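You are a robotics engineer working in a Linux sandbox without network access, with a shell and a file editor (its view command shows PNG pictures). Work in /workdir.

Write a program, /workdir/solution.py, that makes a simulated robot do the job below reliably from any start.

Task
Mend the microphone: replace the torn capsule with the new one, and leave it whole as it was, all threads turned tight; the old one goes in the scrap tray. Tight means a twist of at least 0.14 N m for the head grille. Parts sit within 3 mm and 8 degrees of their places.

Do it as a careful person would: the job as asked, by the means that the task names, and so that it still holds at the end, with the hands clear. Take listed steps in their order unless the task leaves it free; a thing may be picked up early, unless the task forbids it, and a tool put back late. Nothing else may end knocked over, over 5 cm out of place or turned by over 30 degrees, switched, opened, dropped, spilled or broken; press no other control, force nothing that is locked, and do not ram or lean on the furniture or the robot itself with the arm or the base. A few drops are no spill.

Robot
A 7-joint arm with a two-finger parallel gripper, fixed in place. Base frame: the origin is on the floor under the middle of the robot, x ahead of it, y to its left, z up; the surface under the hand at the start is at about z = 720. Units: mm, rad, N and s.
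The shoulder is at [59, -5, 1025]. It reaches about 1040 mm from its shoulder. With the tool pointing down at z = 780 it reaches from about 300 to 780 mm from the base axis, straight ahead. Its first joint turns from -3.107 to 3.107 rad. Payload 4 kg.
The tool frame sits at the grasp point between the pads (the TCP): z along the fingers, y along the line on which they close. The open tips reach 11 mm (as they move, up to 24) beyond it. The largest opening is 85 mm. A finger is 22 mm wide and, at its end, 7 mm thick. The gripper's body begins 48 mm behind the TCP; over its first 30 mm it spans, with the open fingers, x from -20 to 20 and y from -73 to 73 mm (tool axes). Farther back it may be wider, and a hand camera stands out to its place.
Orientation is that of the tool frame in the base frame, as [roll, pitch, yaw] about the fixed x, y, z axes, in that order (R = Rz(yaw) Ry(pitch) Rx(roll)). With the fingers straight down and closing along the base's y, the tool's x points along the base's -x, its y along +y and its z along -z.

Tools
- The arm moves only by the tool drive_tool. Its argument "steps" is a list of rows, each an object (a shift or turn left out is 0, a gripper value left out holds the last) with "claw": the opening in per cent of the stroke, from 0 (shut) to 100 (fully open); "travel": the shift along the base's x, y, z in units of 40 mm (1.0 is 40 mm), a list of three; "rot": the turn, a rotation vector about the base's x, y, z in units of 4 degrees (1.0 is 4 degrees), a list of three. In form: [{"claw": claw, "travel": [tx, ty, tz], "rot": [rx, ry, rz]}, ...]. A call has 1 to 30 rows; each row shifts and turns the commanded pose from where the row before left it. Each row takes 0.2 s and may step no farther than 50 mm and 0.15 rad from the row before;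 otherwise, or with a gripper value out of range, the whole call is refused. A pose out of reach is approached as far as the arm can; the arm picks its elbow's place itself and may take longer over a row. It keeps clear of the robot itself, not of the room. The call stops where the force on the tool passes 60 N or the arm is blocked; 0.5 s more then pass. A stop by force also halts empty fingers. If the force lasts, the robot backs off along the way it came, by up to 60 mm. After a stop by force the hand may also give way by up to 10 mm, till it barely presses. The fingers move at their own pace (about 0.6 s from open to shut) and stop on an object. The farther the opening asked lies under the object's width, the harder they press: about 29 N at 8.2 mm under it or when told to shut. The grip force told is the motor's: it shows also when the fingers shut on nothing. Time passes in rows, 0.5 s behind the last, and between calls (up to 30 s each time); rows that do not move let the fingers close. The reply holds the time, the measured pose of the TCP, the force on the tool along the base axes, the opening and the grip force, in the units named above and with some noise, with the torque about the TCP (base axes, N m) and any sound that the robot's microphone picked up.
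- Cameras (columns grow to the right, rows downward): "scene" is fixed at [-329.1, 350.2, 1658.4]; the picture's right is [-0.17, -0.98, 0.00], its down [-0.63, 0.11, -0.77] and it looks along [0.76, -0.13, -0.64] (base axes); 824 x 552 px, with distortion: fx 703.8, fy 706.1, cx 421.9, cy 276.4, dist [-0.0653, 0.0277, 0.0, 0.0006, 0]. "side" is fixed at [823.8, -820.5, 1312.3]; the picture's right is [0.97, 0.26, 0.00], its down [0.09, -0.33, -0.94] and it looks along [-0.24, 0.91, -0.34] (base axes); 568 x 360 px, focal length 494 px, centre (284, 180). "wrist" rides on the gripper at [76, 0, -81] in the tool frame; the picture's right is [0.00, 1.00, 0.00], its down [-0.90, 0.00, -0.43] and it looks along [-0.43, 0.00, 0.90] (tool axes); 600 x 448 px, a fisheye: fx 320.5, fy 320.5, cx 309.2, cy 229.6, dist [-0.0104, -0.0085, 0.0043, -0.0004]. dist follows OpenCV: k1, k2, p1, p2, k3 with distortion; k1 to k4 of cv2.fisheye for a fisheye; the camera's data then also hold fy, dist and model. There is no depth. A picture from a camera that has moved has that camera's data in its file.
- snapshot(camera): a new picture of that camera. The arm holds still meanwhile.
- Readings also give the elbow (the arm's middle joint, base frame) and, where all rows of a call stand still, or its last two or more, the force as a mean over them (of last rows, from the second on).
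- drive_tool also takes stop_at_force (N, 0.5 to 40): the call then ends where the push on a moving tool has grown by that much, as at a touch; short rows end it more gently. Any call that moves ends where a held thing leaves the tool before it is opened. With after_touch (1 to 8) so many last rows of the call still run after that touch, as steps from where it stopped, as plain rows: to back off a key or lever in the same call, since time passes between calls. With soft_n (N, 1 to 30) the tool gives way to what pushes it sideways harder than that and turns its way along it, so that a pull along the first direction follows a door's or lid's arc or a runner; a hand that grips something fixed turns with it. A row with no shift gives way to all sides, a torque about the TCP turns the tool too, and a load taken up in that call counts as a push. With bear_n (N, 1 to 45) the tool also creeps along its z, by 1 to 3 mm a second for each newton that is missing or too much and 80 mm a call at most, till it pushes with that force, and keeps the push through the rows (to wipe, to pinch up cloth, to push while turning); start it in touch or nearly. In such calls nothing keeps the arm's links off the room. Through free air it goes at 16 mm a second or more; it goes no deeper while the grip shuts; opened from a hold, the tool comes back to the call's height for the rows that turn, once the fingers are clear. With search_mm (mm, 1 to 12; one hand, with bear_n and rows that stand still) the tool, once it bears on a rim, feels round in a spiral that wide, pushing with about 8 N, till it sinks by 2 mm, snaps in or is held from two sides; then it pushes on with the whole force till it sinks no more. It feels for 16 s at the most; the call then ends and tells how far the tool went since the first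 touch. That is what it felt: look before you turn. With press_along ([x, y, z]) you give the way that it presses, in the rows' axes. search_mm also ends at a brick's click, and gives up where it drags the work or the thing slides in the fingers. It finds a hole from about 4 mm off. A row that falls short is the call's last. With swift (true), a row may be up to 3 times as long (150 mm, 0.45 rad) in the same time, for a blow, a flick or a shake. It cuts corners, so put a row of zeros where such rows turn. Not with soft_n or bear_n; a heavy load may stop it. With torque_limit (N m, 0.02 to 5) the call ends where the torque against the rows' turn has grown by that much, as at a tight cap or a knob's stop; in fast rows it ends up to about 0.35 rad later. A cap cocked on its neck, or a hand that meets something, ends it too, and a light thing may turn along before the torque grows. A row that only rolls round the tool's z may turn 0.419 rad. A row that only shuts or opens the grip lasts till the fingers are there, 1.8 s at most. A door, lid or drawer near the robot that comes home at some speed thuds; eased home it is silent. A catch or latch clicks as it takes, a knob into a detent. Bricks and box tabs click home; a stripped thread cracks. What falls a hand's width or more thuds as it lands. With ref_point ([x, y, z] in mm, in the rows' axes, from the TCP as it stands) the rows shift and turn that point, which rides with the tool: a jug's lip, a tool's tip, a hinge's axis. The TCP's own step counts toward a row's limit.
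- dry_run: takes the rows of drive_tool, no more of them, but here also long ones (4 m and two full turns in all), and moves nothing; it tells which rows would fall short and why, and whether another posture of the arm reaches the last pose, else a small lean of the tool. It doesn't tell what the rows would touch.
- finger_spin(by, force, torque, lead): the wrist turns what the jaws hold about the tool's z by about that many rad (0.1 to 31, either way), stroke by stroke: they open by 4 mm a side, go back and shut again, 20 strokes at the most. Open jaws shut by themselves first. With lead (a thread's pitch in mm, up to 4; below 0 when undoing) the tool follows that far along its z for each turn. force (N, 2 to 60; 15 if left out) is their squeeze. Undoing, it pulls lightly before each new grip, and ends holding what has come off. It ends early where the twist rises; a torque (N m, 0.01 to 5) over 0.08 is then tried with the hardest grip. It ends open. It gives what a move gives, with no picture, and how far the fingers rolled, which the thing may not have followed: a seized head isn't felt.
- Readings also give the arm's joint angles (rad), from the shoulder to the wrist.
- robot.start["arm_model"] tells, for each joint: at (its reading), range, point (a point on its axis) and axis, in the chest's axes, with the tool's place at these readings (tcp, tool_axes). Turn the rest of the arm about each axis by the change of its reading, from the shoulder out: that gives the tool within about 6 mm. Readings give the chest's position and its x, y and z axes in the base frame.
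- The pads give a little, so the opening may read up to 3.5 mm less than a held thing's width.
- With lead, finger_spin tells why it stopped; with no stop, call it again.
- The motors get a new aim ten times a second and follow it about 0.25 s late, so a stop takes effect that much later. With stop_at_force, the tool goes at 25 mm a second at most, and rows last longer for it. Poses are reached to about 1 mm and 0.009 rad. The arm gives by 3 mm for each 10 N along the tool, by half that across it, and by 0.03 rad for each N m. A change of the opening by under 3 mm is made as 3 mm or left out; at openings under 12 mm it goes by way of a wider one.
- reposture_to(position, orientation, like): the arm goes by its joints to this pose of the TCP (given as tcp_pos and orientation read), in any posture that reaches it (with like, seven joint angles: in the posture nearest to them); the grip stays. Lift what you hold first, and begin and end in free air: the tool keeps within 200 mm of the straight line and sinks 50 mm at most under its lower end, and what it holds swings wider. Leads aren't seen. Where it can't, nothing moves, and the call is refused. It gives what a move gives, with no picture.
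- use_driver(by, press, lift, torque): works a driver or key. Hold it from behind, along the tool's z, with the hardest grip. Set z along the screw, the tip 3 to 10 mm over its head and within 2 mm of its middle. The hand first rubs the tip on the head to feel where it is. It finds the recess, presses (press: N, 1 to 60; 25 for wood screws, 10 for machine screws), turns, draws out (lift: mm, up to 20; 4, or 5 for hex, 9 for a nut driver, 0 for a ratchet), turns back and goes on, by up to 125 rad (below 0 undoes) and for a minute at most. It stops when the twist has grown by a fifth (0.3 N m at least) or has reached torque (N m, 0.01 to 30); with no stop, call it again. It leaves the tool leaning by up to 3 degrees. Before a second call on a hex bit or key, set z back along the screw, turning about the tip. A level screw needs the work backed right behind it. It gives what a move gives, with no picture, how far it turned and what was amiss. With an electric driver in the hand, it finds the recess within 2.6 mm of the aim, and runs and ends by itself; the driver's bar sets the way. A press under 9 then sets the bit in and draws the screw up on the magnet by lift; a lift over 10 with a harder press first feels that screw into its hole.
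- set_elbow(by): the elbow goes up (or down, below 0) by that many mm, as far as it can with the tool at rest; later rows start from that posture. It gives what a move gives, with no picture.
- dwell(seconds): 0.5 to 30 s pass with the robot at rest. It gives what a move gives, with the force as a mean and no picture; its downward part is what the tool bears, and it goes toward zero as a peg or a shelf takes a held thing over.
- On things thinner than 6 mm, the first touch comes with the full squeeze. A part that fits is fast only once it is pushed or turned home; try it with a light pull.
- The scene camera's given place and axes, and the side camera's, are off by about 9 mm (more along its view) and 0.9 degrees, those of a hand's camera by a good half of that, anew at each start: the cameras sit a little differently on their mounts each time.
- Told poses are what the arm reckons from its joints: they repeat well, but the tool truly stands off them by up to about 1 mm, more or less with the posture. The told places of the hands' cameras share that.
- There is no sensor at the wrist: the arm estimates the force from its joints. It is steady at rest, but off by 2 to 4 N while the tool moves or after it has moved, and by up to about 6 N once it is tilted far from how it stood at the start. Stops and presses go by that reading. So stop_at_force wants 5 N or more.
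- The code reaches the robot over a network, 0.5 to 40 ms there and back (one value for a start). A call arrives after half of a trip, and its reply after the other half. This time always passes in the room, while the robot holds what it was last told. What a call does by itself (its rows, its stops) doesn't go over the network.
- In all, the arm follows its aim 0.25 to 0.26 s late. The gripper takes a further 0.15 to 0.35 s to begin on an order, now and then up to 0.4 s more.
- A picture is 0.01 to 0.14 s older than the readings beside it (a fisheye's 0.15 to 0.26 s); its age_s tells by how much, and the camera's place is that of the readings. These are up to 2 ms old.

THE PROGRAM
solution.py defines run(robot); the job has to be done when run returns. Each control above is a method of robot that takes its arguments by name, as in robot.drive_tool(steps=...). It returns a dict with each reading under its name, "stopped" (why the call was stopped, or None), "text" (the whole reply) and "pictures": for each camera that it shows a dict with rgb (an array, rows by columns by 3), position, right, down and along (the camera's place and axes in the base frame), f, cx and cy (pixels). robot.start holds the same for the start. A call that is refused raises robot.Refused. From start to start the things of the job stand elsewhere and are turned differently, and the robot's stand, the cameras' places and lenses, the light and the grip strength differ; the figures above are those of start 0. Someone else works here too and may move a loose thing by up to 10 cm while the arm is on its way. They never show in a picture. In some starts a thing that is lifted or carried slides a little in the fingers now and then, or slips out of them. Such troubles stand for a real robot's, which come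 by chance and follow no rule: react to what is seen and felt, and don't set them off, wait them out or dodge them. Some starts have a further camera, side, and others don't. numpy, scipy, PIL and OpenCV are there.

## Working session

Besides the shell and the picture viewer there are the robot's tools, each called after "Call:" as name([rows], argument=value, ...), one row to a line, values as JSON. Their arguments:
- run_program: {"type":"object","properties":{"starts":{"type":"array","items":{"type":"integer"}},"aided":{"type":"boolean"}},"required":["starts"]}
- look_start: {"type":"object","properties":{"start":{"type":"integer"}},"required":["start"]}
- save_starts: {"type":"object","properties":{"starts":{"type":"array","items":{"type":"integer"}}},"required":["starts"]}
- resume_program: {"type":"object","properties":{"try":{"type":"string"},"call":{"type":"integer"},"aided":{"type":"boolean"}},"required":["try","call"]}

Start 0 reads:
clock: 0.0
tcp_pos: [437.4, 140.2, 1132.0]
orientation: [-3.141, 0.0, -3.142]
wrist_force: [0.0, 0.0, 0.0]
moment: [0.0, 0.0, 0.0]
finger_gap: 85.0
finger_force: 0.0
joint angles: [-0.171, 0.286, -0.737, 1.323, 0.19, 1.606, 2.604]
elbow: [172.0, -26.0, 1430.1]
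chest position: [0.1, -0.0, 1024.8]
chest axes: [[1.0, 0.0002, 0.0], [-0.0002, 1.0, 0.0], [0.0, 0.0, 1.0]]
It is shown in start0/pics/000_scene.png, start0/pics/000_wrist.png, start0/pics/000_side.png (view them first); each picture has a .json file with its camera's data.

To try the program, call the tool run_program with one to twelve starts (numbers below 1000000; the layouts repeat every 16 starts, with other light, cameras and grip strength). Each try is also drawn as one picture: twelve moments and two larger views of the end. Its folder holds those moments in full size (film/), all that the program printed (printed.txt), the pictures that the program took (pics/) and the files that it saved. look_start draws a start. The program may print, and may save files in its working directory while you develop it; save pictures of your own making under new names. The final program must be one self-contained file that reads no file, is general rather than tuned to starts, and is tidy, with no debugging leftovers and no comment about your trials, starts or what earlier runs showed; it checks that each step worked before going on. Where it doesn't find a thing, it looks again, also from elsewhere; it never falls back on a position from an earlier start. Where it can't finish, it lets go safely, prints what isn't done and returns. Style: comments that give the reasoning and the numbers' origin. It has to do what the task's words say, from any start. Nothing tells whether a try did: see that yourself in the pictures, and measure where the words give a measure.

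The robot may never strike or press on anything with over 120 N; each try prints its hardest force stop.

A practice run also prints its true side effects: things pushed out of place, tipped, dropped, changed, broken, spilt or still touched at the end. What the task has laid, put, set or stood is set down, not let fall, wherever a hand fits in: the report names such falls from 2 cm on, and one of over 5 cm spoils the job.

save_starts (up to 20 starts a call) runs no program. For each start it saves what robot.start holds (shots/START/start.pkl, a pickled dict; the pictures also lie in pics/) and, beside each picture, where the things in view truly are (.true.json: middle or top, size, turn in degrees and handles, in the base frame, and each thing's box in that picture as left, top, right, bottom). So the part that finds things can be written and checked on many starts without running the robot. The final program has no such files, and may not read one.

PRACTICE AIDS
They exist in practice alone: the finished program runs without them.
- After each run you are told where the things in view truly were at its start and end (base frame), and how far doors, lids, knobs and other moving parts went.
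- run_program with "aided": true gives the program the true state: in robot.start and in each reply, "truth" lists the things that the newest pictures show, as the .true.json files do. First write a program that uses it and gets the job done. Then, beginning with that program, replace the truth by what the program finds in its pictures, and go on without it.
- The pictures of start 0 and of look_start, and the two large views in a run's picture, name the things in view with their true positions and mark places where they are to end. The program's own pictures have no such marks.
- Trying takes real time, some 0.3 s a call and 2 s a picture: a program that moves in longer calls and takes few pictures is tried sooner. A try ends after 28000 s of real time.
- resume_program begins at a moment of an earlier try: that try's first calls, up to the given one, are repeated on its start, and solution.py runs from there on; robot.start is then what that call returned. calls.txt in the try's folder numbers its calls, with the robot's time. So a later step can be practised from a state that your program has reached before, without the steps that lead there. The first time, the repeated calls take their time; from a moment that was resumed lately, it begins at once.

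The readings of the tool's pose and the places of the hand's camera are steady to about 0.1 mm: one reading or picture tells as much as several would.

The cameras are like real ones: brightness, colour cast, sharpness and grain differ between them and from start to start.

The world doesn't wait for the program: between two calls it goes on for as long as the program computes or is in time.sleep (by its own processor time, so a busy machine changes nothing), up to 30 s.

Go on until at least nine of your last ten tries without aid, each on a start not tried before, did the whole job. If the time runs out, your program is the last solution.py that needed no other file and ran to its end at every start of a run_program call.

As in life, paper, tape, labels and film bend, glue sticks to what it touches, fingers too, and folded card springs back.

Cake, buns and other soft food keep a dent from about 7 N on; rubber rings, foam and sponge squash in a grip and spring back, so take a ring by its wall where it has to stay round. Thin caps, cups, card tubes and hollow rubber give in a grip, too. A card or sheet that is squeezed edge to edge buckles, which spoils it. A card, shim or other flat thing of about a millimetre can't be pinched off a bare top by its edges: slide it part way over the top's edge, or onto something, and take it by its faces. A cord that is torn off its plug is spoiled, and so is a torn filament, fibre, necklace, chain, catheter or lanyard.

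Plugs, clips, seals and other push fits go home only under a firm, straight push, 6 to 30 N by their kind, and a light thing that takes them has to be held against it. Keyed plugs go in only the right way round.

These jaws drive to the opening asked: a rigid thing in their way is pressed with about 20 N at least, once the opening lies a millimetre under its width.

```bash
cd /workdir; ls -laR . | head -50; cat start0/pics/*.json; nproc; python3 -V
```

```text
.:
total 16
drwxr-xr-x  4 agent agent 4096 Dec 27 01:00 .
drwxr-xr-x 22 root  root  4096 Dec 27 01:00 ..
drwxr-xr-x  2 agent agent 4096 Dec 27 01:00 pics
drwxr-xr-x  3 agent agent 4096 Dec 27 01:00 start0

./pics:
total 8
drwxr-xr-x 2 agent agent 4096 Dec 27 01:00 .
drwxr-xr-x 4 agent agent 4096 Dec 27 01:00 ..

./start0:
total 12
drwxr-xr-x 3 agent agent 4096 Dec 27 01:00 .
drwxr-xr-x 4 agent agent 4096 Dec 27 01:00 ..
drwxr-xr-x 2 agent agent 4096 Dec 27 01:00 pics

./start0/pics:
total 1368
drwxr-xr-x 2 agent agent   4096 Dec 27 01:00 .
drwxr-xr-x 3 agent agent   4096 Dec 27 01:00 ..
-rw-r--r-- 1 agent agent    271 Jan  1  1970 000_scene.json
-rw-r--r-- 1 agent agent 680252 Jan  1  1970 000_scene.png
-rw-r--r-- 1 agent agent    192 Jan  1  1970 000_side.json
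-rw-r--r-- 1 agent agent 349824 Jan  1  1970 000_side.png
-rw-r--r-- 1 agent agent    271 Jan  1  1970 000_wrist.json
-rw-r--r-- 1 agent agent 342028 Jan  1  1970 000_wrist.png
{"position": [-329.1, 350.2, 1658.4], "right": [-0.1734, -0.9849, 0.0], "down": [-0.6284, 0.1106, -0.77], "along": [0.7583, -0.1335, -0.6381], "f": 703.8, "cx": 421.9, "cy": 276.4, "fy": 706.1, "dist": [-0.0653, 0.0277, 0.0, 0.0006, 0], "model": "radial", "age_s": 0.022}{"position": [823.8, -820.5, 1312.3], "right": [0.9656, 0.26, 0.0], "down": [0.088, -0.3268, -0.941], "along": [-0.2447, 0.9086, -0.3384], "f": 494.5, "cx": 284.0, "cy": 180.0, "age_s": 0.029}{"position": [360.5, 140.2, 1213.2], "right": [-0.0017, 1.0, 0.0001], "down": [0.9037, 0.0015, 0.4282], "along": [0.4282, 0.0007, -0.9037], "f": 320.5, "cx": 309.2, "cy": 229.6, "fy": 320.5, "dist": [-0.0104, -0.0085, 0.0043, -0.0004], "model": "fisheye", "age_s": 0.204}2
Python 3.13.15
```

View /workdir/start0/pics/000_scene.png

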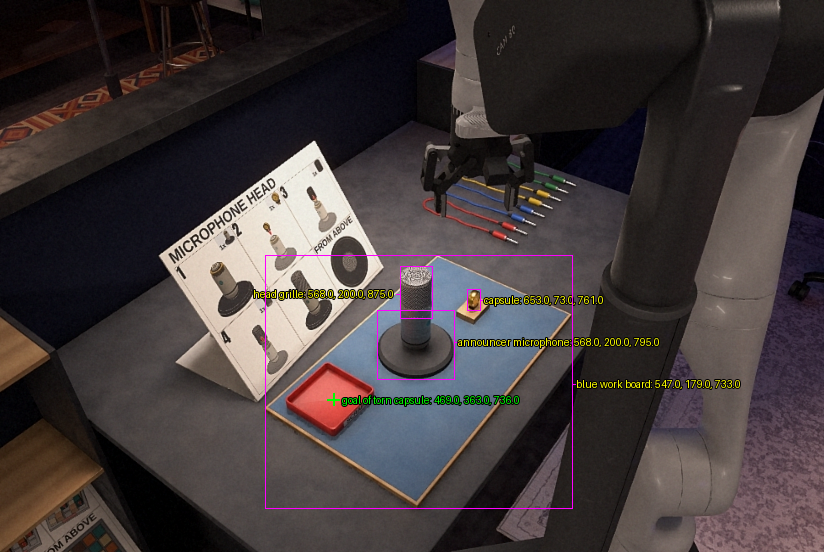

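View /workdir/start0/pics/000_wrist.png

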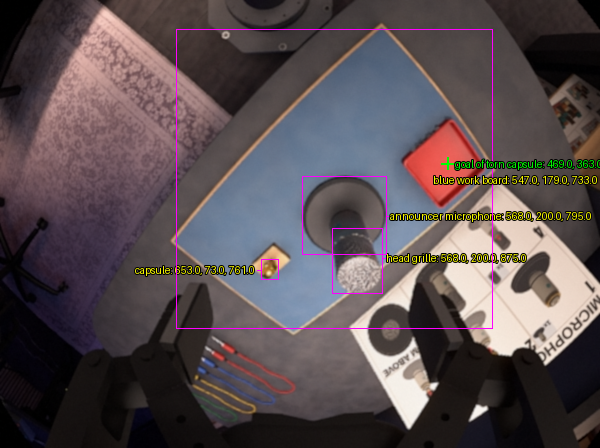

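View /workdir/start0/pics/000_side.png

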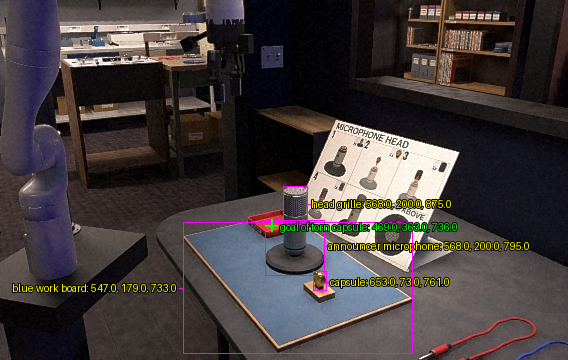

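Call:
save_starts(starts=[0,1,2,3,4,5,6,7,8,9,10,11,12,13,14,15])

```text
shots/0: start.pkl, pics/000_scene.true.json, pics/000_wrist.true.json, pics/000_side.true.json
shots/1: start.pkl, pics/000_scene.true.json, pics/000_wrist.true.json, pics/000_side.true.json
shots/2: start.pkl, pics/000_scene.true.json, pics/000_wrist.true.json, pics/000_side.true.json
shots/3: start.pkl, pics/000_scene.true.json, pics/000_wrist.true.json, pics/000_side.true.json
shots/4: start.pkl, pics/000_scene.true.json, pics/000_wrist.true.json, pics/000_side.true.json
shots/5: start.pkl, pics/000_scene.true.json, pics/000_wrist.true.json, pics/000_side.true.json
shots/6: start.pkl, pics/000_scene.true.json, pics/000_wrist.true.json, pics/000_side.true.json
shots/7: start.pkl, pics/000_scene.true.json, pics/000_wrist.true.json, pics/000_side.true.json
shots/8: start.pkl, pics/000_scene.true.json, pics/000_wrist.true.json, pics/000_side.true.json
shots/9: start.pkl, pics/000_scene.true.json, pics/000_wrist.true.json, pics/000_side.true.json
shots/10: start.pkl, pics/000_scene.true.json, pics/000_wrist.true.json, pics/000_side.true.json
shots/11: start.pkl, pics/000_scene.true.json, pics/000_wrist.true.json, pics/000_side.true.json
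shots/12: start.pkl, pics/000_scene.true.json, pics/000_wrist.true.json, pics/000_side.true.json
shots/13: start.pkl, pics/000_scene.true.json, pics/000_wrist.true.json, pics/000_side.true.json
shots/14: start.pkl, pics/000_scene.true.json, pics/000_wrist.true.json, pics/000_side.true.json
shots/15: start.pkl, pics/000_scene.true.json, pics/000_wrist.true.json, pics/000_side.true.json
```

```bash
cd /workdir; ls -R shots | head -40; python3 -c "import cv2, scipy, numpy, PIL; print(cv2.__version__, scipy.__version__, numpy.__version__, PIL.__version__)"; pip list 2>/dev/null; free -g
```

```text
shots:
0
1
10
11
12
13
14
15
2
3
4
5
6
7
8
9

shots/0:
pics
start.pkl

shots/0/pics:
000_scene.json
000_scene.png
000_scene.true.json
000_side.json
000_side.png
000_side.true.json
000_wrist.json
000_wrist.png
000_wrist.true.json

shots/1:
pics
start.pkl

shots/1/pics:
000_scene.json
000_scene.png
4.12.0 1.16.1 2.3.5 12.3.0
               total        used        free      shared  buff/cache   available
Mem:               3           0           3           0           0           3
Swap:              0           0           0
```

```bash
cd /workdir; cat shots/0/pics/000_scene.true.json; echo; cat shots/0/pics/000_wrist.true.json; echo; python3 -c "
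import pickle
d=pickle.load(open('shots/0/start.pkl','rb'))
for k,v in d.items():
    if k=='pictures':
        for c,p in v.items(): print(c,{a:(b if a!='rgb' else b.shape) for a,b in p.items()})
    else: print(k,v)
"
python3 -c "
import pickle,json
for s in range(16):
    d=pickle.load(open(f'shots/{s}/start.pkl','rb'))
    print(s,d['tcp_pos'],d['orientation'],list(d['pictures']), d['chest position'])
    t=json.load(open(f'shots/{s}/pics/000_scene.true.json'))
    print('   ',t)
" | cut -c1-1500
```

```text
{"time_s": 0.0, "things": [{"name": "capsule", "centre": [653.0, 73.0, 761.0], "size": [32.0, 12.0, 46.0], "yaw": -45.0, "tilt": 0, "foot_top_z": [738.0, 784.0], "box": [467, 289, 480, 310]}, {"name": "head grille", "centre": [568.0, 200.0, 875.0], "size": [55.0, 55.0, 73.0], "yaw": -45.0, "tilt": 0, "foot_top_z": [838.0, 911.0], "box": [400, 266, 432, 318]}, {"name": "scrap tray", "top": [469.0, 363.0, 736.0], "size": [100.0, 100.0], "yaw": -45.0}, {"name": "announcer microphone", "centre": [568.0, 200.0, 795.0], "size": [140.0, 140.0, 126.0], "yaw": -45.0, "tilt": 0, "foot_top_z": [732.0, 858.0], "box": [377, 310, 454, 379]}, {"name": "blue work board", "centre": [547.0, 179.0, 733.0], "size": [520.0, 320.0, 26.0], "yaw": -45.0, "tilt": 0, "foot_top_z": [720.0, 746.0], "box": [265, 255, 572, 508]}]}
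{"time_s": 0.0, "things": [{"name": "capsule", "centre": [653.0, 73.0, 761.0], "size": [32.0, 12.0, 46.0], "yaw": -45.0, "tilt": 0, "foot_top_z": [738.0, 784.0], "box": [261, 259, 278, 279]}, {"name": "head grille", "centre": [568.0, 200.0, 875.0], "size": [55.0, 55.0, 73.0], "yaw": -45.0, "tilt": 0, "foot_top_z": [838.0, 911.0], "box": [332, 228, 382, 293]}, {"name": "scrap tray", "top": [469.0, 363.0, 736.0], "size": [100.0, 100.0], "yaw": -45.0}, {"name": "announcer microphone", "centre": [568.0, 200.0, 795.0], "size": [140.0, 140.0, 126.0], "yaw": -45.0, "tilt": 0, "foot_top_z": [732.0, 858.0], "box": [302, 176, 386, 254]}, {"name": "blue work board", "centre": [547.0, 179.0, 733.0], "size": [520.0, 320.0, 26.0], "yaw": -45.0, "tilt": 0, "foot_top_z": [720.0, 746.0], "box": [176, 29, 492, 328]}]}
stopped None
text clock: 0.0
tcp_pos: [437.4, 140.2, 1132.0]
orientation: [-3.141, 0.0, -3.142]
wrist_force: [0.0, 0.0, 0.0]
moment: [0.0, 0.0, 0.0]
finger_gap: 85.0
finger_force: 0.0
joint angles: [-0.171, 0.286, -0.737, 1.323, 0.19, 1.606, 2.604]
elbow: [172.0, -26.0, 1430.1]
chest position: [0.1, -0.0, 1024.8]
chest axes: [[1.0, 0.0002, 0.0], [-0.0002, 1.0, 0.0], [0.0, 0.0, 1.0]]
clock 0.0
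tcp_pos [437.4, 140.2, 1132.0]
orientation [-3.141, 0.0, -3.142]
wrist_force [0.0, 0.0, 0.0]
moment [0.0, 0.0, 0.0]
finger_gap 85.0
finger_force 0.0
joint angles [-0.171, 0.286, -0.737, 1.323, 0.19, 1.606, 2.604]
elbow [172.0, -26.0, 1430.1]
chest position [0.1, -0.0, 1024.8]
chest axes [[1.0, 0.0002, 0.0], [-0.0002, 1.0, 0.0], [0.0, 0.0, 1.0]]
scene {'position': array([-329.1,  350.2, 1658.4]), 'right': array([-0.1734, -0.9849,  0.    ]), 'down': array([-0.6284,  0.1106, -0.77  ]), 'along': array([ 0.7583, -0.1335, -0.6381]), 'f': 703.8, 'cx': 421.9, 'cy': 276.4, 'fy': 706.1, 'dist': array([-0.0653,  0.0277,  0.    ,  0.0006,  0.    ]), 'model': 'radial', 'age_s': 0.022, 'rgb': (552, 824, 3)}
wrist {'position': array([ 360.5,  140.2, 1213.2]), 'right': array([-1.7e-03,  1.0e+00,  1.0e-04]), 'down': array([0.9037, 0.0015, 0.4282]), 'along': array([ 4.282e-01,  7.000e-04, -9.037e-01]), 'f': 320.5, 'cx': 309.2, 'cy': 229.6, 'fy': 320.5, 'dist': array([-0.0104, -0.0085,  0.0043, -0.0004]), 'model': 'fisheye', 'age_s': 0.204, 'rgb': (448, 600, 3)}
side {'position': array([ 823.8, -820.5, 1312.3]), 'right': array([0.9656, 0.26  , 0.    ]), 'down': array([ 0.088 , -0.3268, -0.941 ]), 'along': array([-0.2447,  0.9086, -0.3384]), 'f': 494.5, 'cx': 284.0, 'cy': 180.0, 'age_s': 0.029, 'rgb': (360, 568, 3)}
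arm_model {'at': [-0.17139, 0.28554, -0.73705, 1.32209, 0.19076, 1.60588, 2.60351], 'range': [[-3.05433, 3.05433], [-2.19911, 2.19911], [-3.05433, 3.05433], [0.03491, 2.53073], [-3.05433, 3.05433], [-2.04204, 2.04204], [-3.05433, 3.05433]], 'point': [[60.0, 0.0, -128.4], [59.1, -5.3, 0.0], [116.4, -21.7, 201.9], [171.5, -26.4, 404.9], [347.1, 85.8, 413.2], [437.9, 140.2, 416.8], [437.7, 140.2, 249.4]], 'axis': [[0.0, 0.0, 1.0], [0.1705, 0.9854, 0.0], [-0.2775, 0.048, -0.9595], [-0.5092, 0.8396, 0.1893], [-0.8579, -0.5126, -0.034], [-0.5129, 0.8584, -0.0003], [0.0009, 0.0008, 1.0]], 'slides': [False, False, False, False, False, False, False], 'tcp': [437.5, 140.1, 107.3], 'tool_axes': [[-1.0, -0.0005, 0.0009], [-0.0005, 1.0, -0.0008], [-0.0009, -0.0008, -1.0]]}
0 [437.4, 140.2, 1132.0] [-3.141, 0.0, -3.142] ['scene', 'wrist', 'side'] [0.1, -0.0, 1024.8]
    {'time_s': 0.0, 'things': [{'name': 'capsule', 'centre': [653.0, 73.0, 761.0], 'size': [32.0, 12.0, 46.0], 'yaw': -45.0, 'tilt': 0, 'foot_top_z': [738.0, 784.0], 'box': [467, 289, 480, 310]}, {'name': 'head grille', 'centre': [568.0, 200.0, 875.0], 'size': [55.0, 55.0, 73.0], 'yaw': -45.0, 'tilt': 0, 'foot_top_z': [838.0, 911.0], 'box': [400, 266, 432, 318]}, {'name': 'scrap tray', 'top': [469.0, 363.0, 736.0], 'size': [100.0, 100.0], 'yaw': -45.0}, {'name': 'announcer microphone', 'centre': [568.0, 200.0, 795.0], 'size': [140.0, 140.0, 126.0], 'yaw': -45.0, 'tilt': 0, 'foot_top_z': [732.0, 858.0], 'box': [377, 310, 454, 379]}, {'name': 'blue work board', 'centre': [547.0, 179.0, 733.0], 'size': [520.0, 320.0, 26.0], 'yaw': -45.0, 'tilt': 0, 'foot_top_z': [720.0, 746.0], 'box': [265, 255, 572, 508]}]}
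1 [378.7, 259.9, 1135.8] [3.141, -0.002, -3.141] ['scene', 'wrist', 'side'] [0.1, -0.0, 1024.8]
    {'time_s': 0.0, 'things': [{'name': 'capsule', 'centre': [617.0, 108.0, 761.0], 'size': [32.0, 12.0, 46.0], 'yaw': -45.0, 'tilt': 0, 'foot_top_z': [738.0, 784.0], 'box': [512, 393, 534, 416]}, {'name': 'head grille', 'centre': [532.0, 236.0, 875.0], 'size': [55.0, 55.0, 73.0], 'yaw': -45.0, 'tilt': 0, 'foot_top_z': [838.0, 911.0], 'box': [436, 285, 470, 339]}, {'name': 'scrap tray', 'top': [433.0, 398.0, 736.0], 'size': [100.0, 100.0], 'yaw': -45.0}, {'name': 'announcer microphone', 'centre': [532.0, 236.0, 795.0], 'size': [140.0, 140.0, 126.0], 'yaw': -45.0, 'tilt': 0, 'foot_top_z': [732.0, 858.0], 'box': [412, 332, 491, 405]}, {'name': 'scrap tray', 'centre': [433.0, 398.0, 743.0], 'size': [110.0, 110.0, 22.0], 'yaw': -45.0, 'tilt': 0, 'foot_top_z': [732.0, 754.0], 'box': [341, 302, 418, 355]}, {'name': 'blue work board', 'centre': [511.0, 214.0, 733.0], 'size': [520.0, 320.0, 26.0], 'yaw': -45.0, 'tilt': 0, 'foot_top_z': [720.0, 746.0], 'box': [269, 301, 618, 519]}]}
2 [355.2, 124.3, 1146.9] [-3.141, 0.0, 3.141] ['scene', 'wrist', 'side'] [0.0, -0.1, 1024.7]
    {'time_s': 0.0, 'things': [{'name': 'capsule', 'centre': [794.0, 73.0, 761.0], 'size': [32.0, 12.0, 46.0], 'yaw': -45.0, 'tilt': 0, 'foot_top_z': [738.0, 784.0], 'box': [520, 439, 546, 473]}, {'name': 'head grille', 'centre': [709.0, 200.0, 875.0], 'size': [55.0, 55.0, 73.0], 'yaw': -45.0, 'tilt': 0, 'foot_top_z': [838.0, 911.0], 'box': [441, 285, 486, 355]}, {'name': 'scrap tray', 'top': [610.0, 363.0, 736.0], 'size': [100.0, 100.0], 'yaw': -45.0}]}
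3 [481.8, 250.7, 1043.9] [3.141, 0.0, 3.141] ['scene', 'wrist', 'side'] [-0.0, -0.0, 1024.8]
    {'time_s': 0.0, 'things': [{'name': 'capsule', 'centre': [653.0, 73.0, 761.0], 'size': [32.0, 12.0, 46.0], 'yaw': -45.0, 'tilt': 0, 'foot_top_z': [738.0, 784.0], 'box': [414, 458, 430, 490]}, {'name': 'head grille', 'centre': [568.0, 200.0, 875.0], 'size': [55.0, 55.0, 73.0], 'yaw': -45.0, 'tilt': 0, 'foot_top_z': [838.0, 911.0], 'box': [401, 275, 448, 349]}, {'name': 'scrap tray', 'top': [469.0, 363.0, 736.0], 'size': [100.0, 100.0], 'yaw': -45.0}, {'name': 'announcer microphone', 'centre': [568.0, 200.0, 795.0], 'size': [140.0, 140.0, 126.0], 'yaw': -45.0, 'tilt': 0, 'foot_top_z': [732.0, 858.0], 'box': [371, 336, 477, 431]}, {'name': 'scrap tray', 'centre': [469.0, 363.0, 743.0], 'size': [110.0, 110.0, 22.0], 'yaw': -45.0, 'tilt': 0, 'foot_top_z': [732.0, 754.0], 'box': [391, 251, 475, 313]}, {'name': 'blue work board', 'centre': [547.0, 179.0, 733.0], 'size': [520.0, 320.0, 26.0], 'yaw': -45.0, 'tilt': 0, 'foot_top_z': [720.0, 746.0], 'box': [276, 252, 583, 566]}, {'name': 'microphone leaflet', 'centre': [755.0, 491.0, 853.0], 'size': [420.0, 193.0, 265.0], 'yaw': -27.0, 'tilt': 0, 'foot_top_z': [720.0, 985.0], 'box': [507, 89, 850, 455]}]}
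4 [404.3, -218.5, 1132.5] [-3.141, 0.0, -3.141] ['scene', 'wrist', 'side'] [0.1, 0.1, 1024.7]
    {'time_s': 0.0, 'things': [{'name': 'capsule', 'centre': [759.0, -33.0, 761.0], 'size': [32.0, 12.0, 46.0], 'yaw': -45.0, 'tilt': 0, 'foot_top_z': [738.0, 784.0], 'box': [517, 437, 538, 465]}, {'name': 'head grille', 'centre': [674.0, 94.0, 875.0], 'size': [55.0, 55.0, 73.0], 'yaw': -45.0, 'tilt': 0, 'foot_top_z': [838.0, 911.0], 'box': [477, 276, 521, 342]}, {'name': 'scrap tray', 'top': [575.0, 257.0, 736.0], 'size': [100.0, 100.0], 'yaw': -45.0}]}
5 [111.3, -359.1, 1096.4] [3.14, 0.0, 3.141] ['scene', 'wrist', 'side'] [-0.1, -0.1, 1024.7]
    {'time_s': 0.0, 'things': [{'name': 'capsule', 'centre': [463.0, -460.0, 761.0], 'size': [32.0, 12.0, 46.0], 'yaw': -90.0, 'tilt': 0, 'foot_top_z': [738.0, 784.0], 'box': [470, 447, 492, 475]}, {'name': 'head grille', 'centre': [493.0, -310.0, 875.0], 'size': [55.0, 55.0, 73.0], 'yaw': -90.0, 'tilt': 0, 'foot_top_z': [838.0, 911.0], 'box': [409, 287, 454, 355]}, {'name': 'scrap tray', 'top': [538.0, -125.0, 736.0], 'size': [100.0, 100.0], 'yaw': -90.0}]}
6 [427.4, 1.3, 1070.2] [3.138, 0.0, -3.141] ['scene', 'wrist', 'side'] [-0.1, -0.1, 1024.8]
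    {'time_s': 0.0, 'things': [{'name': 'capsule', 'centre': [723.0, 2.0, 761.0], 'size': [32.0, 12.0, 46.0], 'yaw': -45.0, 'tilt': 0, 'foot_top_z': [738.0, 784.0], 'box': [467, 451, 489, 481]}, {'name': 'head grille', 'centre': [638.0, 130.0, 875.0], 'size': [55.0, 55.0, 73.0], 'yaw': -45.0, 'tilt': 0, 'foot_top_z': [838.0, 911.0], 'box': [414, 280, 461, 350]}, {'name': 'scrap tray', 'top': [539.0, 292.0, 736.0], 'size': [100.0, 100.0], 'yaw': -45.0}, {'name': 'announcer microphone', 'centre': [638.0, 130.0, 795.0], 'size': [140.0, 140.0, 126.0], 'yaw': -45.0, 'tilt': 0, 'foot_top_z': [732.0, 858.0], 'box': [385, 339, 488, 426]}, {'name': 'blue work board', 'centre': [617.0, 108.0, 733.0], 'size': [520.0, 320.0, 26.0], 'yaw': -45.0, 'tilt': 0, 'foot_top_z': [720.0, 746.0], 'box': [242, 235, 634, 565]}]}
7 [412.0, -204.1, 1085.0] [3.142, 0.0, -3.142] ['scene', 'wrist', 'side'] [-0.1, 0.1, 1024.6]
    {'time_s': 0.0, 'things': [{'name': 'capsule', 'centre': [723.0, 73.0, 761.0], 'size': [32.0, 12.0, 46.0], 'yaw': -45.0, 'tilt': 0, 'foot_top_z': [738.0, 784.0], 'box': [401, 297, 417, 322]}, {'name': 'head grille', 'centre': [638.0, 200.0, 875.0], 'size': [55.0, 55.0, 73.0], 'yaw': -45.0, 'tilt': 0, 'foot_top_z': [838.0, 911.0], 'box': [311, 260, 357, 327]}, {'name': 'scrap tray', 'top': [539.0, 363.0, 736.0], 'size': [100.0, 100.0], 'yaw': -45.0}]}
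8 [378.2, 261.0, 1149.2] [-3.14, -0.002, -3.141] ['scene', 'wrist', 'side'] [-0.2, 0.2, 1024.8]
    {'time_s': 0.0, 'things': [{'name': 'capsule', 'centre': [688.0, 179.0, 761.0], 'size': [32.0, 12.0, 46.0], 'yaw': -45.0, 'tilt': 0, 'foot_top_z': [738.0, 784.0], 'box': [435, 289, 445, 313]}, {'name': 'head grille', 'centre': [603.0, 306.0, 875.0], 'size': [55.0, 55.0, 73.0], 'yaw': -45.0, 'tilt': 0, 'foot_top_z': [838.0, 911.0], 'box': [379, 260, 419, 325]}, {'name': 'scrap tray', 'top': [504.0, 469.0, 736.0], 'size': [100.0, 100.0], 'yaw': -45.0}, {'name': 'announcer microphone', 'centre': [603.0, 306.0, 795.0], 'size': [140.0, 140.0, 126.0], 'yaw': -45.0, 'tilt': 0, 'foot_top_z': [732.0, 858.0], 'box': [354, 316, 449, 405]}]}
9 [135.1, 439.7, 1052.5] [-3.142, 0.0, -3.141] ['scene', 'wrist', 'side'] [0.1, -0.1, 1024.8]
    {'time_s': 0.0, 'things': [{'name': 'capsule', 'centre': [723.0, 214.0, 761.0], 'size': [32.0, 12.0, 46.0], 'yaw': -45.0, 'tilt': 0, 'foot_top_z': [738.0, 784.0], 'box': [528, 464, 552, 495]}, {'name': 'head grille', 'centre': [638.0, 342.0, 875.0], 'size': [55.0, 55.0, 73.0], 'yaw': -45.0, 'tilt': 0, 'foot_top_z': [838.0, 911.0], 'box': [478, 287, 530, 360]}, {'name': 'scrap tray', 'top': [539.0, 504.0, 736.0], 'size': [100.0, 100.0], 'yaw': -45.0}]}
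10 [311.1, 338.9, 1104.0] [3.142, 0.0, 3.14] ['scene', 'wrist', 'side'] [-0.0, 0.0, 1024.7]
    {'time_s': 0.0, 'things': [{'name': 'capsule', 'centre': [759.0, 38.0, 761.0], 'size': [32.0, 12.0, 46.0], 'yaw': -45.0, 'tilt': 0, 'foot_top_z': [738.0, 784.0], 'box': [507, 441, 533, 472]}, {'name': 'head grille', 'centre': [674.0, 165.0, 875.0], 'size': [55.0, 55.0, 73.0], 'yaw': -45.0, 'tilt': 0, 'foot_top_z': [838.0, 911.0], 'box': [430, 280, 477, 351]}, {'name': 'scrap tray', 'top': [575.0, 328.0, 736.0], 'size': [100.0, 100.0], 'yaw': -45.0}]}
11 [394.5, 156.2, 1144.4] [-3.141, 0.0, -3.14] ['scene', 'wrist', 'side'] [0.0, 0.0, 1024.7]
    {'time_s': 0.0, 'things': [{'name': 'capsule', 'centre': [653.0, 73.0, 761.0], 'size': [32.0, 12.0, 46.0], 'yaw': -45.0, 'tilt': 0, 'foot_top_z': [738.0, 784.0], 'box': [409, 372, 424, 392]}, {'name': 'head grille', 'centre': [568.0, 200.0, 875.0], 'size': [55.0, 55.0, 73.0], 'yaw': -45.0, 'tilt': 0, 'foot_top_z': [838.0, 911.0], 'box': [373, 254, 406, 303]}, {'name': 'scrap tray', 'top': [469.0, 363.0, 736.0], 'size': [100.0, 100.0], 'yaw': -45.0}, {'name': 'announcer microphone', 'centre': [568.0, 200.0, 795.0], 'size': [140.0, 140.0, 126.0], 'yaw': -45.0, 'tilt': 0, 'foot_top_z': [732.0, 858.0], 'box': [356, 293, 429, 355]}, {'name': 'blue work board', 'centre': [547.0, 179.0, 733.0], 'size': [520.0, 320.0, 26.0], 'yaw': -45.0, 'tilt': 0, 'foot_top_z': [720.0, 746.0], 'box': [252, 212, 524, 486]}]}
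12 [459.8, 26.5, 1089.2] [-3.14, 0.001, -3.142] ['scene', 'wrist', 'side'] [0.1, -0.2, 1024.9]
    {'time_s': 0.0, 'things': [{'name': 'capsule', 'centre': [688.0, 108.0, 761.0], 'size': [32.0, 12.0, 46.0], 'yaw': -45.0, 'tilt': 0, 'foot_top_z': [738.0, 784.0], 'box': [421, 378, 434, 398]}, {'name': 'head grille', 'centre': [603.0, 236.0, 875.0], 'size': [55.0, 55.0, 73.0], 'yaw': -45.0, 'tilt': 0, 'foot_top_z': [838.0, 911.0], 'box': [393, 259, 424, 307]}, {'name': 'scrap tray', 'top': [504.0, 398.0, 736.0], 'size': [100.0, 100.0], 'yaw': -45.0}, {'name': 'announcer microphone', 'centre': [603.0, 236.0, 795.0], 'size': [140.0, 140.0, 126.0], 'yaw': -45.0, 'tilt': 0, 'foot_top_z': [732.0, 858.0], 'box': [374, 297, 447, 359]}, {'name': 'blue work board', 'centre': [582.0, 214.0, 733.0], 'size': [520.0, 320.0, 26.0], 'yaw': -45.0, 'tilt': 0, 'foot_top_z': [720.0, 746.0], 'box': [277, 216, 535, 487]}]}
13 [209.5, 392.8, 1074.9] [-3.142, 0.0, -3.141] ['scene', 'wrist', 'side'] [0.1, -0.0, 1024.7]
    {'time_s': 0.0, 'things': [{'name': 'capsule', 'centre': [759.0, 108.0, 761.0], 'size': [32.0, 12.0, 46.0], 'yaw': -45.0, 'tilt': 0, 'foot_top_z': [738.0, 784.0], 'box': [493, 414, 511, 436]}, {'name': 'head grille', 'centre': [674.0, 236.0, 875.0], 'size': [55.0, 55.0, 73.0], 'yaw': -45.0, 'tilt': 0, 'foot_top_z': [838.0, 911.0], 'box': [449, 279, 490, 334]}, {'name': 'scrap tray', 'top': [575.0, 398.0, 736.0], 'size': [100.0, 100.0], 'yaw': -45.0}]}
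14 [463.0, -153.3, 1083.6] [3.141, -0.001, -3.138] ['scene', 'wrist', 'side'] [-0.2, 0.0, 1024.9]
    {'time_s': 0.0, 'things': [{'name': 'capsule', 'centre': [723.0, 144.0, 761.0], 'size': [32.0, 12.0, 46.0], 'yaw': -45.0, 'tilt': 0, 'foot_top_z': [738.0, 784.0], 'box': [495, 432, 514, 461]}, {'name': 'head grille', 'centre': [639.0, 271.0, 875.0], 'size': [55.0, 55.0, 73.0], 'yaw': -45.0, 'tilt': 0, 'foot_top_z': [838.0, 911.0], 'box': [461, 268, 507, 334]}, {'name': 'scrap tray', 'top': [540.0, 433.0, 736.0], 'size': [100.0, 100.0], 'yaw': -45.0}]}
15 [445.4, -13.9, 1119.2] [-3.142, 0.0, -3.141] ['scene', 'wrist', 'side'] [-0.0, -0.1, 1024.8]
    {'time_s': 0.0, 'things': [{'name': 'capsule', 'centre': [688.0, 38.0, 761.0], 'size': [32.0, 12.0, 46.0], 'yaw': -45.0, 'tilt': 0, 'foot_top_z': [738.0, 784.0], 'box': [471, 253, 483, 278]}, {'name': 'head grille', 'centre': [603.0, 165.0, 875.0], 'size': [55.0, 55.0, 73.0], 'yaw': -45.0, 'tilt': 0, 'foot_top_z': [838.0, 911.0], 'box': [410, 246, 455, 316]}, {'name': 'scrap tray', 'top': [504.0, 327.0, 736.0], 'size': [100.0, 100.0], 'yaw': -45.0}, {'name': 'announcer microphone', 'centre': [603.0, 165.0, 795.0], 'size': [140.0, 140.0, 126.0], 'yaw': -45.0, 'tilt': 0, 'foot_top_z': [732.0, 858.0], 'box': [382, 304, 483, 393]}, {'name': 'blue work board', 'centre': [582.0, 144.0, 733.0], 'size': [520.0, 320.0, 26.0], 'yaw': -45.0, 'tilt': 0, 'foot_top_z': [720.0, 746.0], 'box': [273, 219, 588, 565]}]}
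```

```bash
cd /workdir; mkdir -p v; python3 -c "
from PIL import Image
for cam in ['scene','wrist']:
  for h in range(2):
    ims=[Image.open(f'shots/{s}/pics/000_{cam}.png') for s in range(h*8,h*8+8)]
    w,hh=ims[0].size
    w2,h2=(600,int(600*hh/w))
    M=Image.new('RGB',(w2*3,h2*3))
    for i,im in enumerate(ims): M.paste(im.resize((w2,h2)),((i%3)*w2,(i//3)*h2))
    M.save(f'v/{cam}{h}.png')
im=Image.open('shots/0/pics/000_scene.png').crop((150,130,400,410)).resize((1250,1400),Image.LANCZOS);im.save('v/card.png')
"
```

```text
(no output)
```

View /workdir/v/card.png

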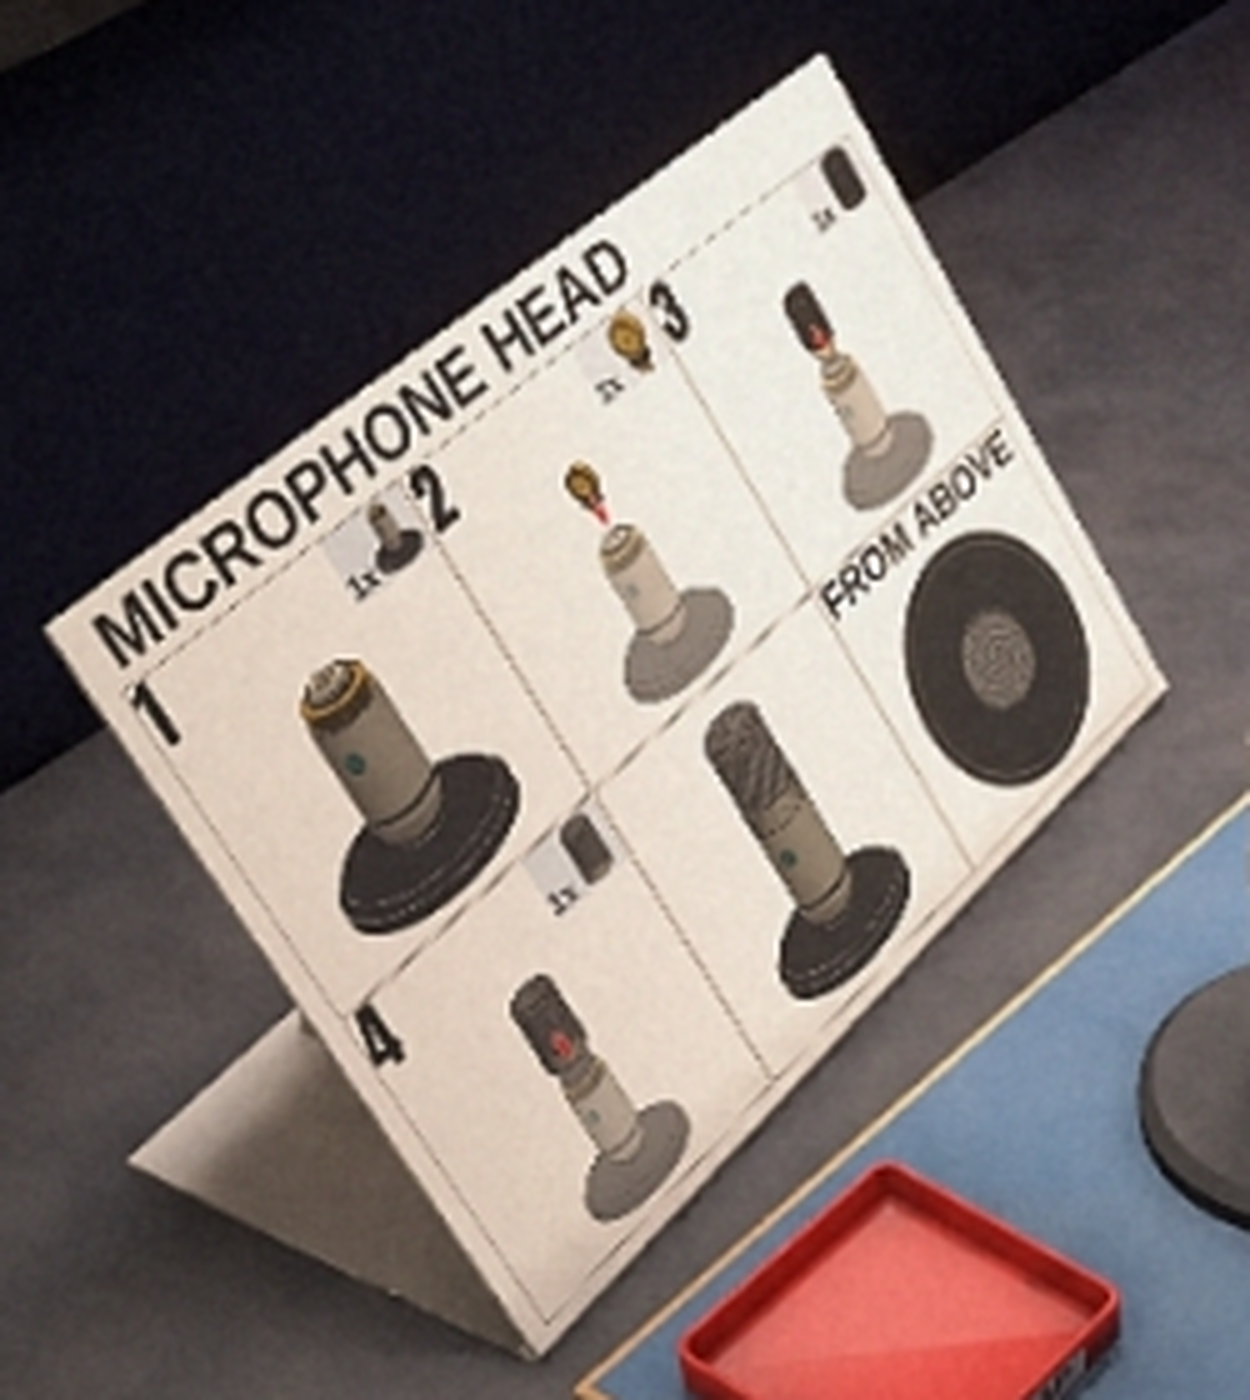

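View /workdir/v/scene0.png

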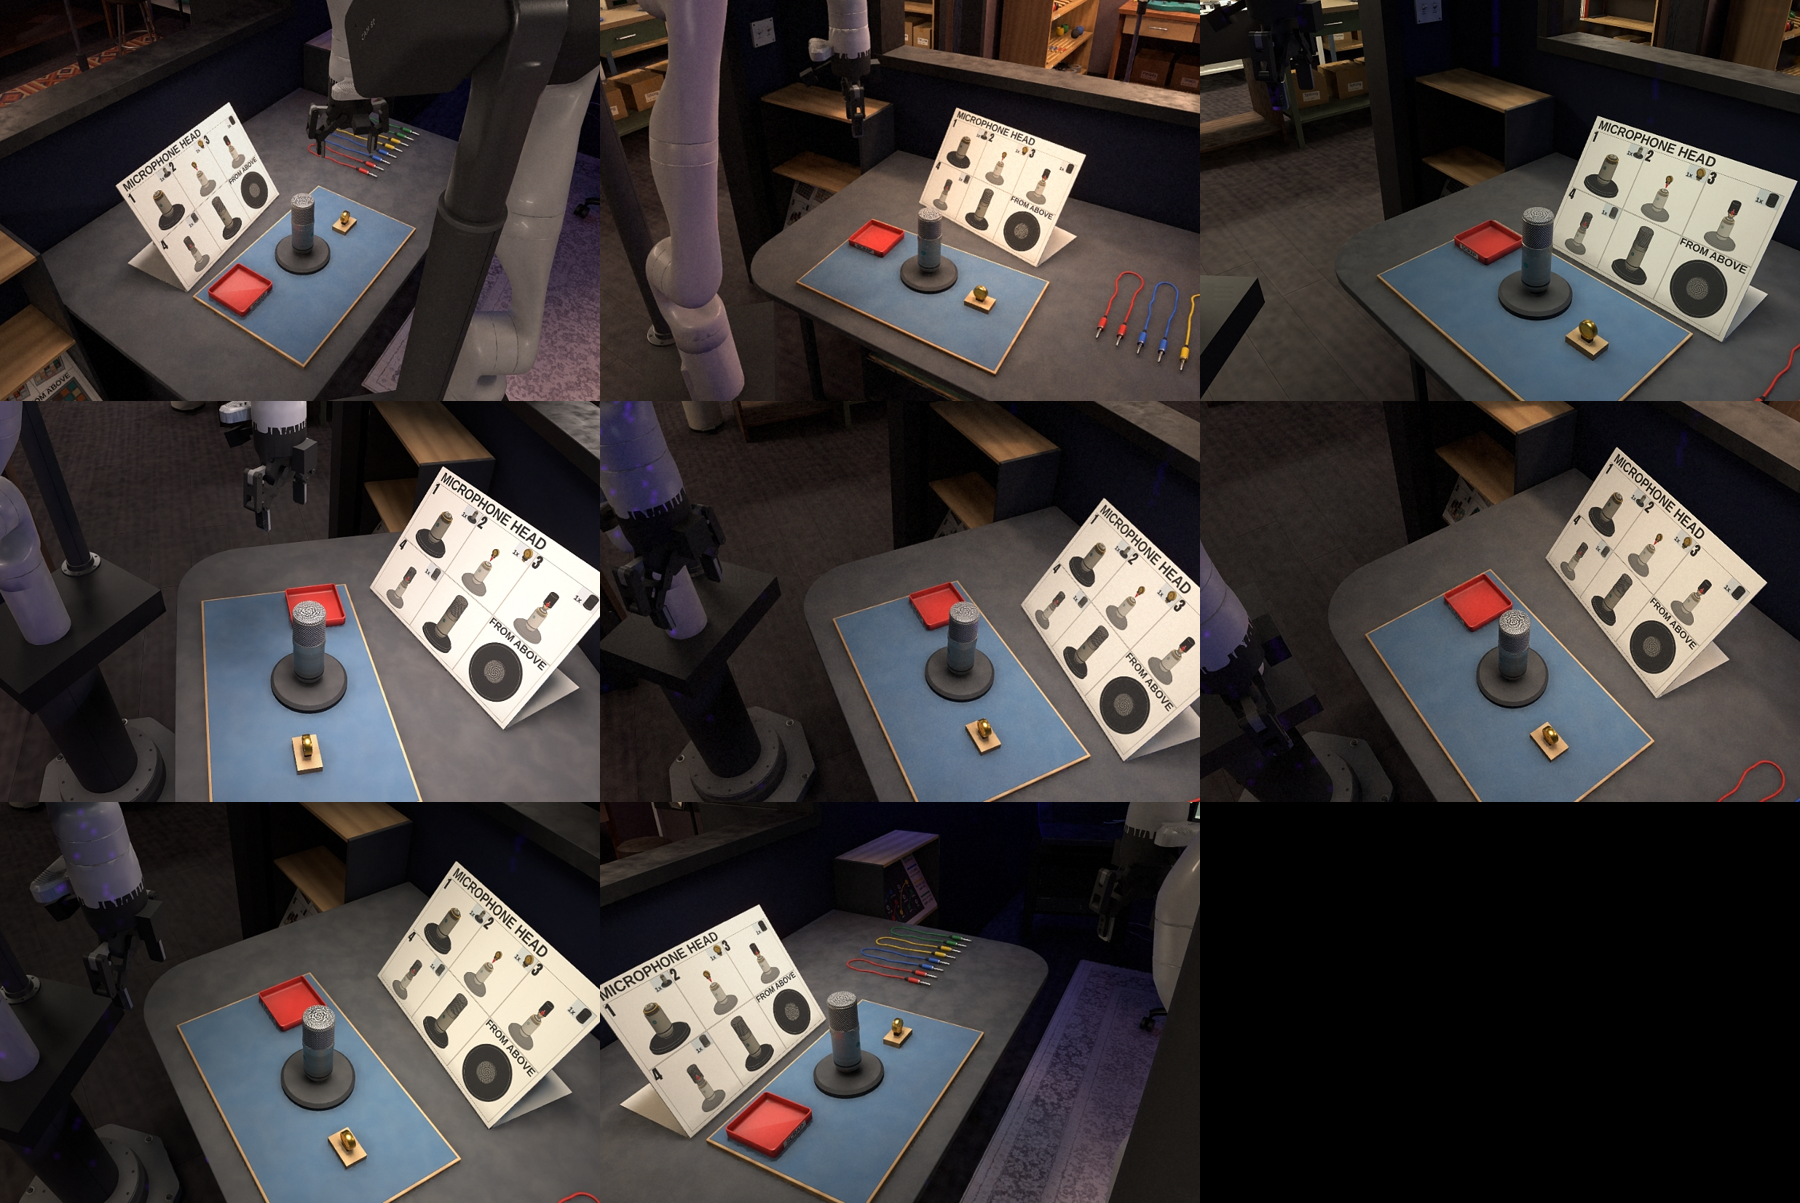

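View /workdir/v/wrist0.png

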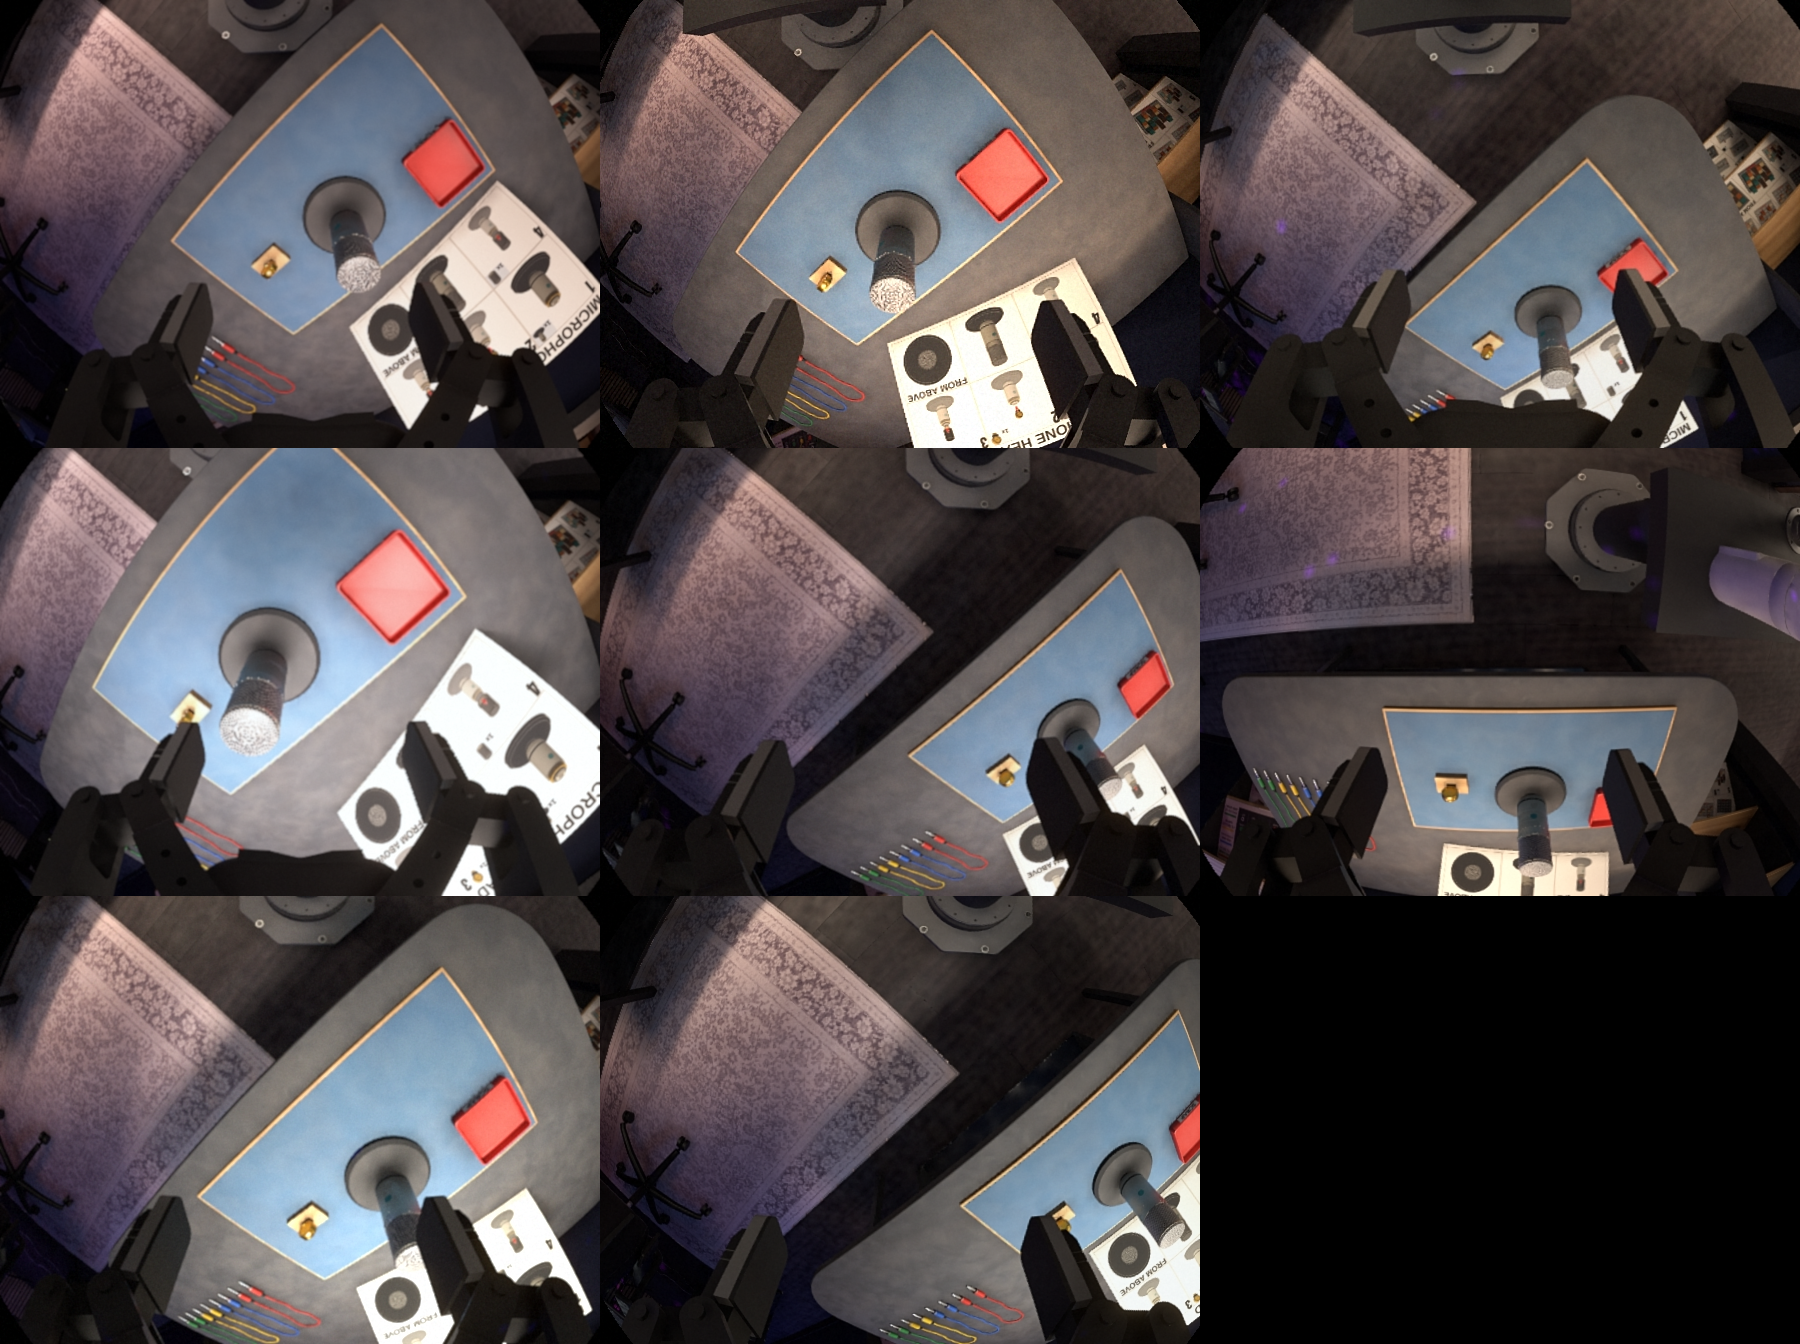

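```bash
cd /workdir; python3 -c "
from PIL import Image
im=Image.open('shots/2/pics/000_scene.png').crop((470,150,824,480)).resize((1416,1320),Image.LANCZOS);im.save('v/card.png')
ims=[Image.open('shots/2/pics/000_scene.png').crop((400,270,600,500)),Image.open('shots/9/pics/000_scene.png').crop((420,270,620,520))]
M=Image.new('RGB',(1600,1000))
for i,im in enumerate(ims): M.paste(im.resize((im.width*4,im.height*4),Image.LANCZOS),(i*800,0))
M.save('v/a.png')
"
python3 -c "
import pickle,json
for s in range(16):
    seen={}
    for c in ['scene','wrist','side']:
        for t in json.load(open(f'shots/{s}/pics/000_{c}.true.json'))['things']:
            seen[t['name']+('T' if 'top' in t else '')]=(t.get('centre',t.get('top')),t['yaw'],t['size'])
    print(s,{k:v for k,v in seen.items() if k not in ('capsule','head grille','scrap trayT','announcer microphone','scrap tray')})
"
```

```text
0 {'blue work board': ([547.0, 179.0, 733.0], -45.0, [520.0, 320.0, 26.0])}
1 {'blue work board': ([511.0, 214.0, 733.0], -45.0, [520.0, 320.0, 26.0])}
2 {}
3 {'blue work board': ([547.0, 179.0, 733.0], -45.0, [520.0, 320.0, 26.0]), 'microphone leaflet': ([755.0, 491.0, 853.0], -27.0, [420.0, 193.0, 265.0])}
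4 {}
5 {}
6 {'blue work board': ([617.0, 108.0, 733.0], -45.0, [520.0, 320.0, 26.0])}
7 {}
8 {}
9 {}
10 {}
11 {'blue work board': ([547.0, 179.0, 733.0], -45.0, [520.0, 320.0, 26.0])}
12 {'blue work board': ([582.0, 214.0, 733.0], -45.0, [520.0, 320.0, 26.0])}
13 {}
14 {}
15 {'blue work board': ([582.0, 144.0, 733.0], -45.0, [520.0, 320.0, 26.0])}
```

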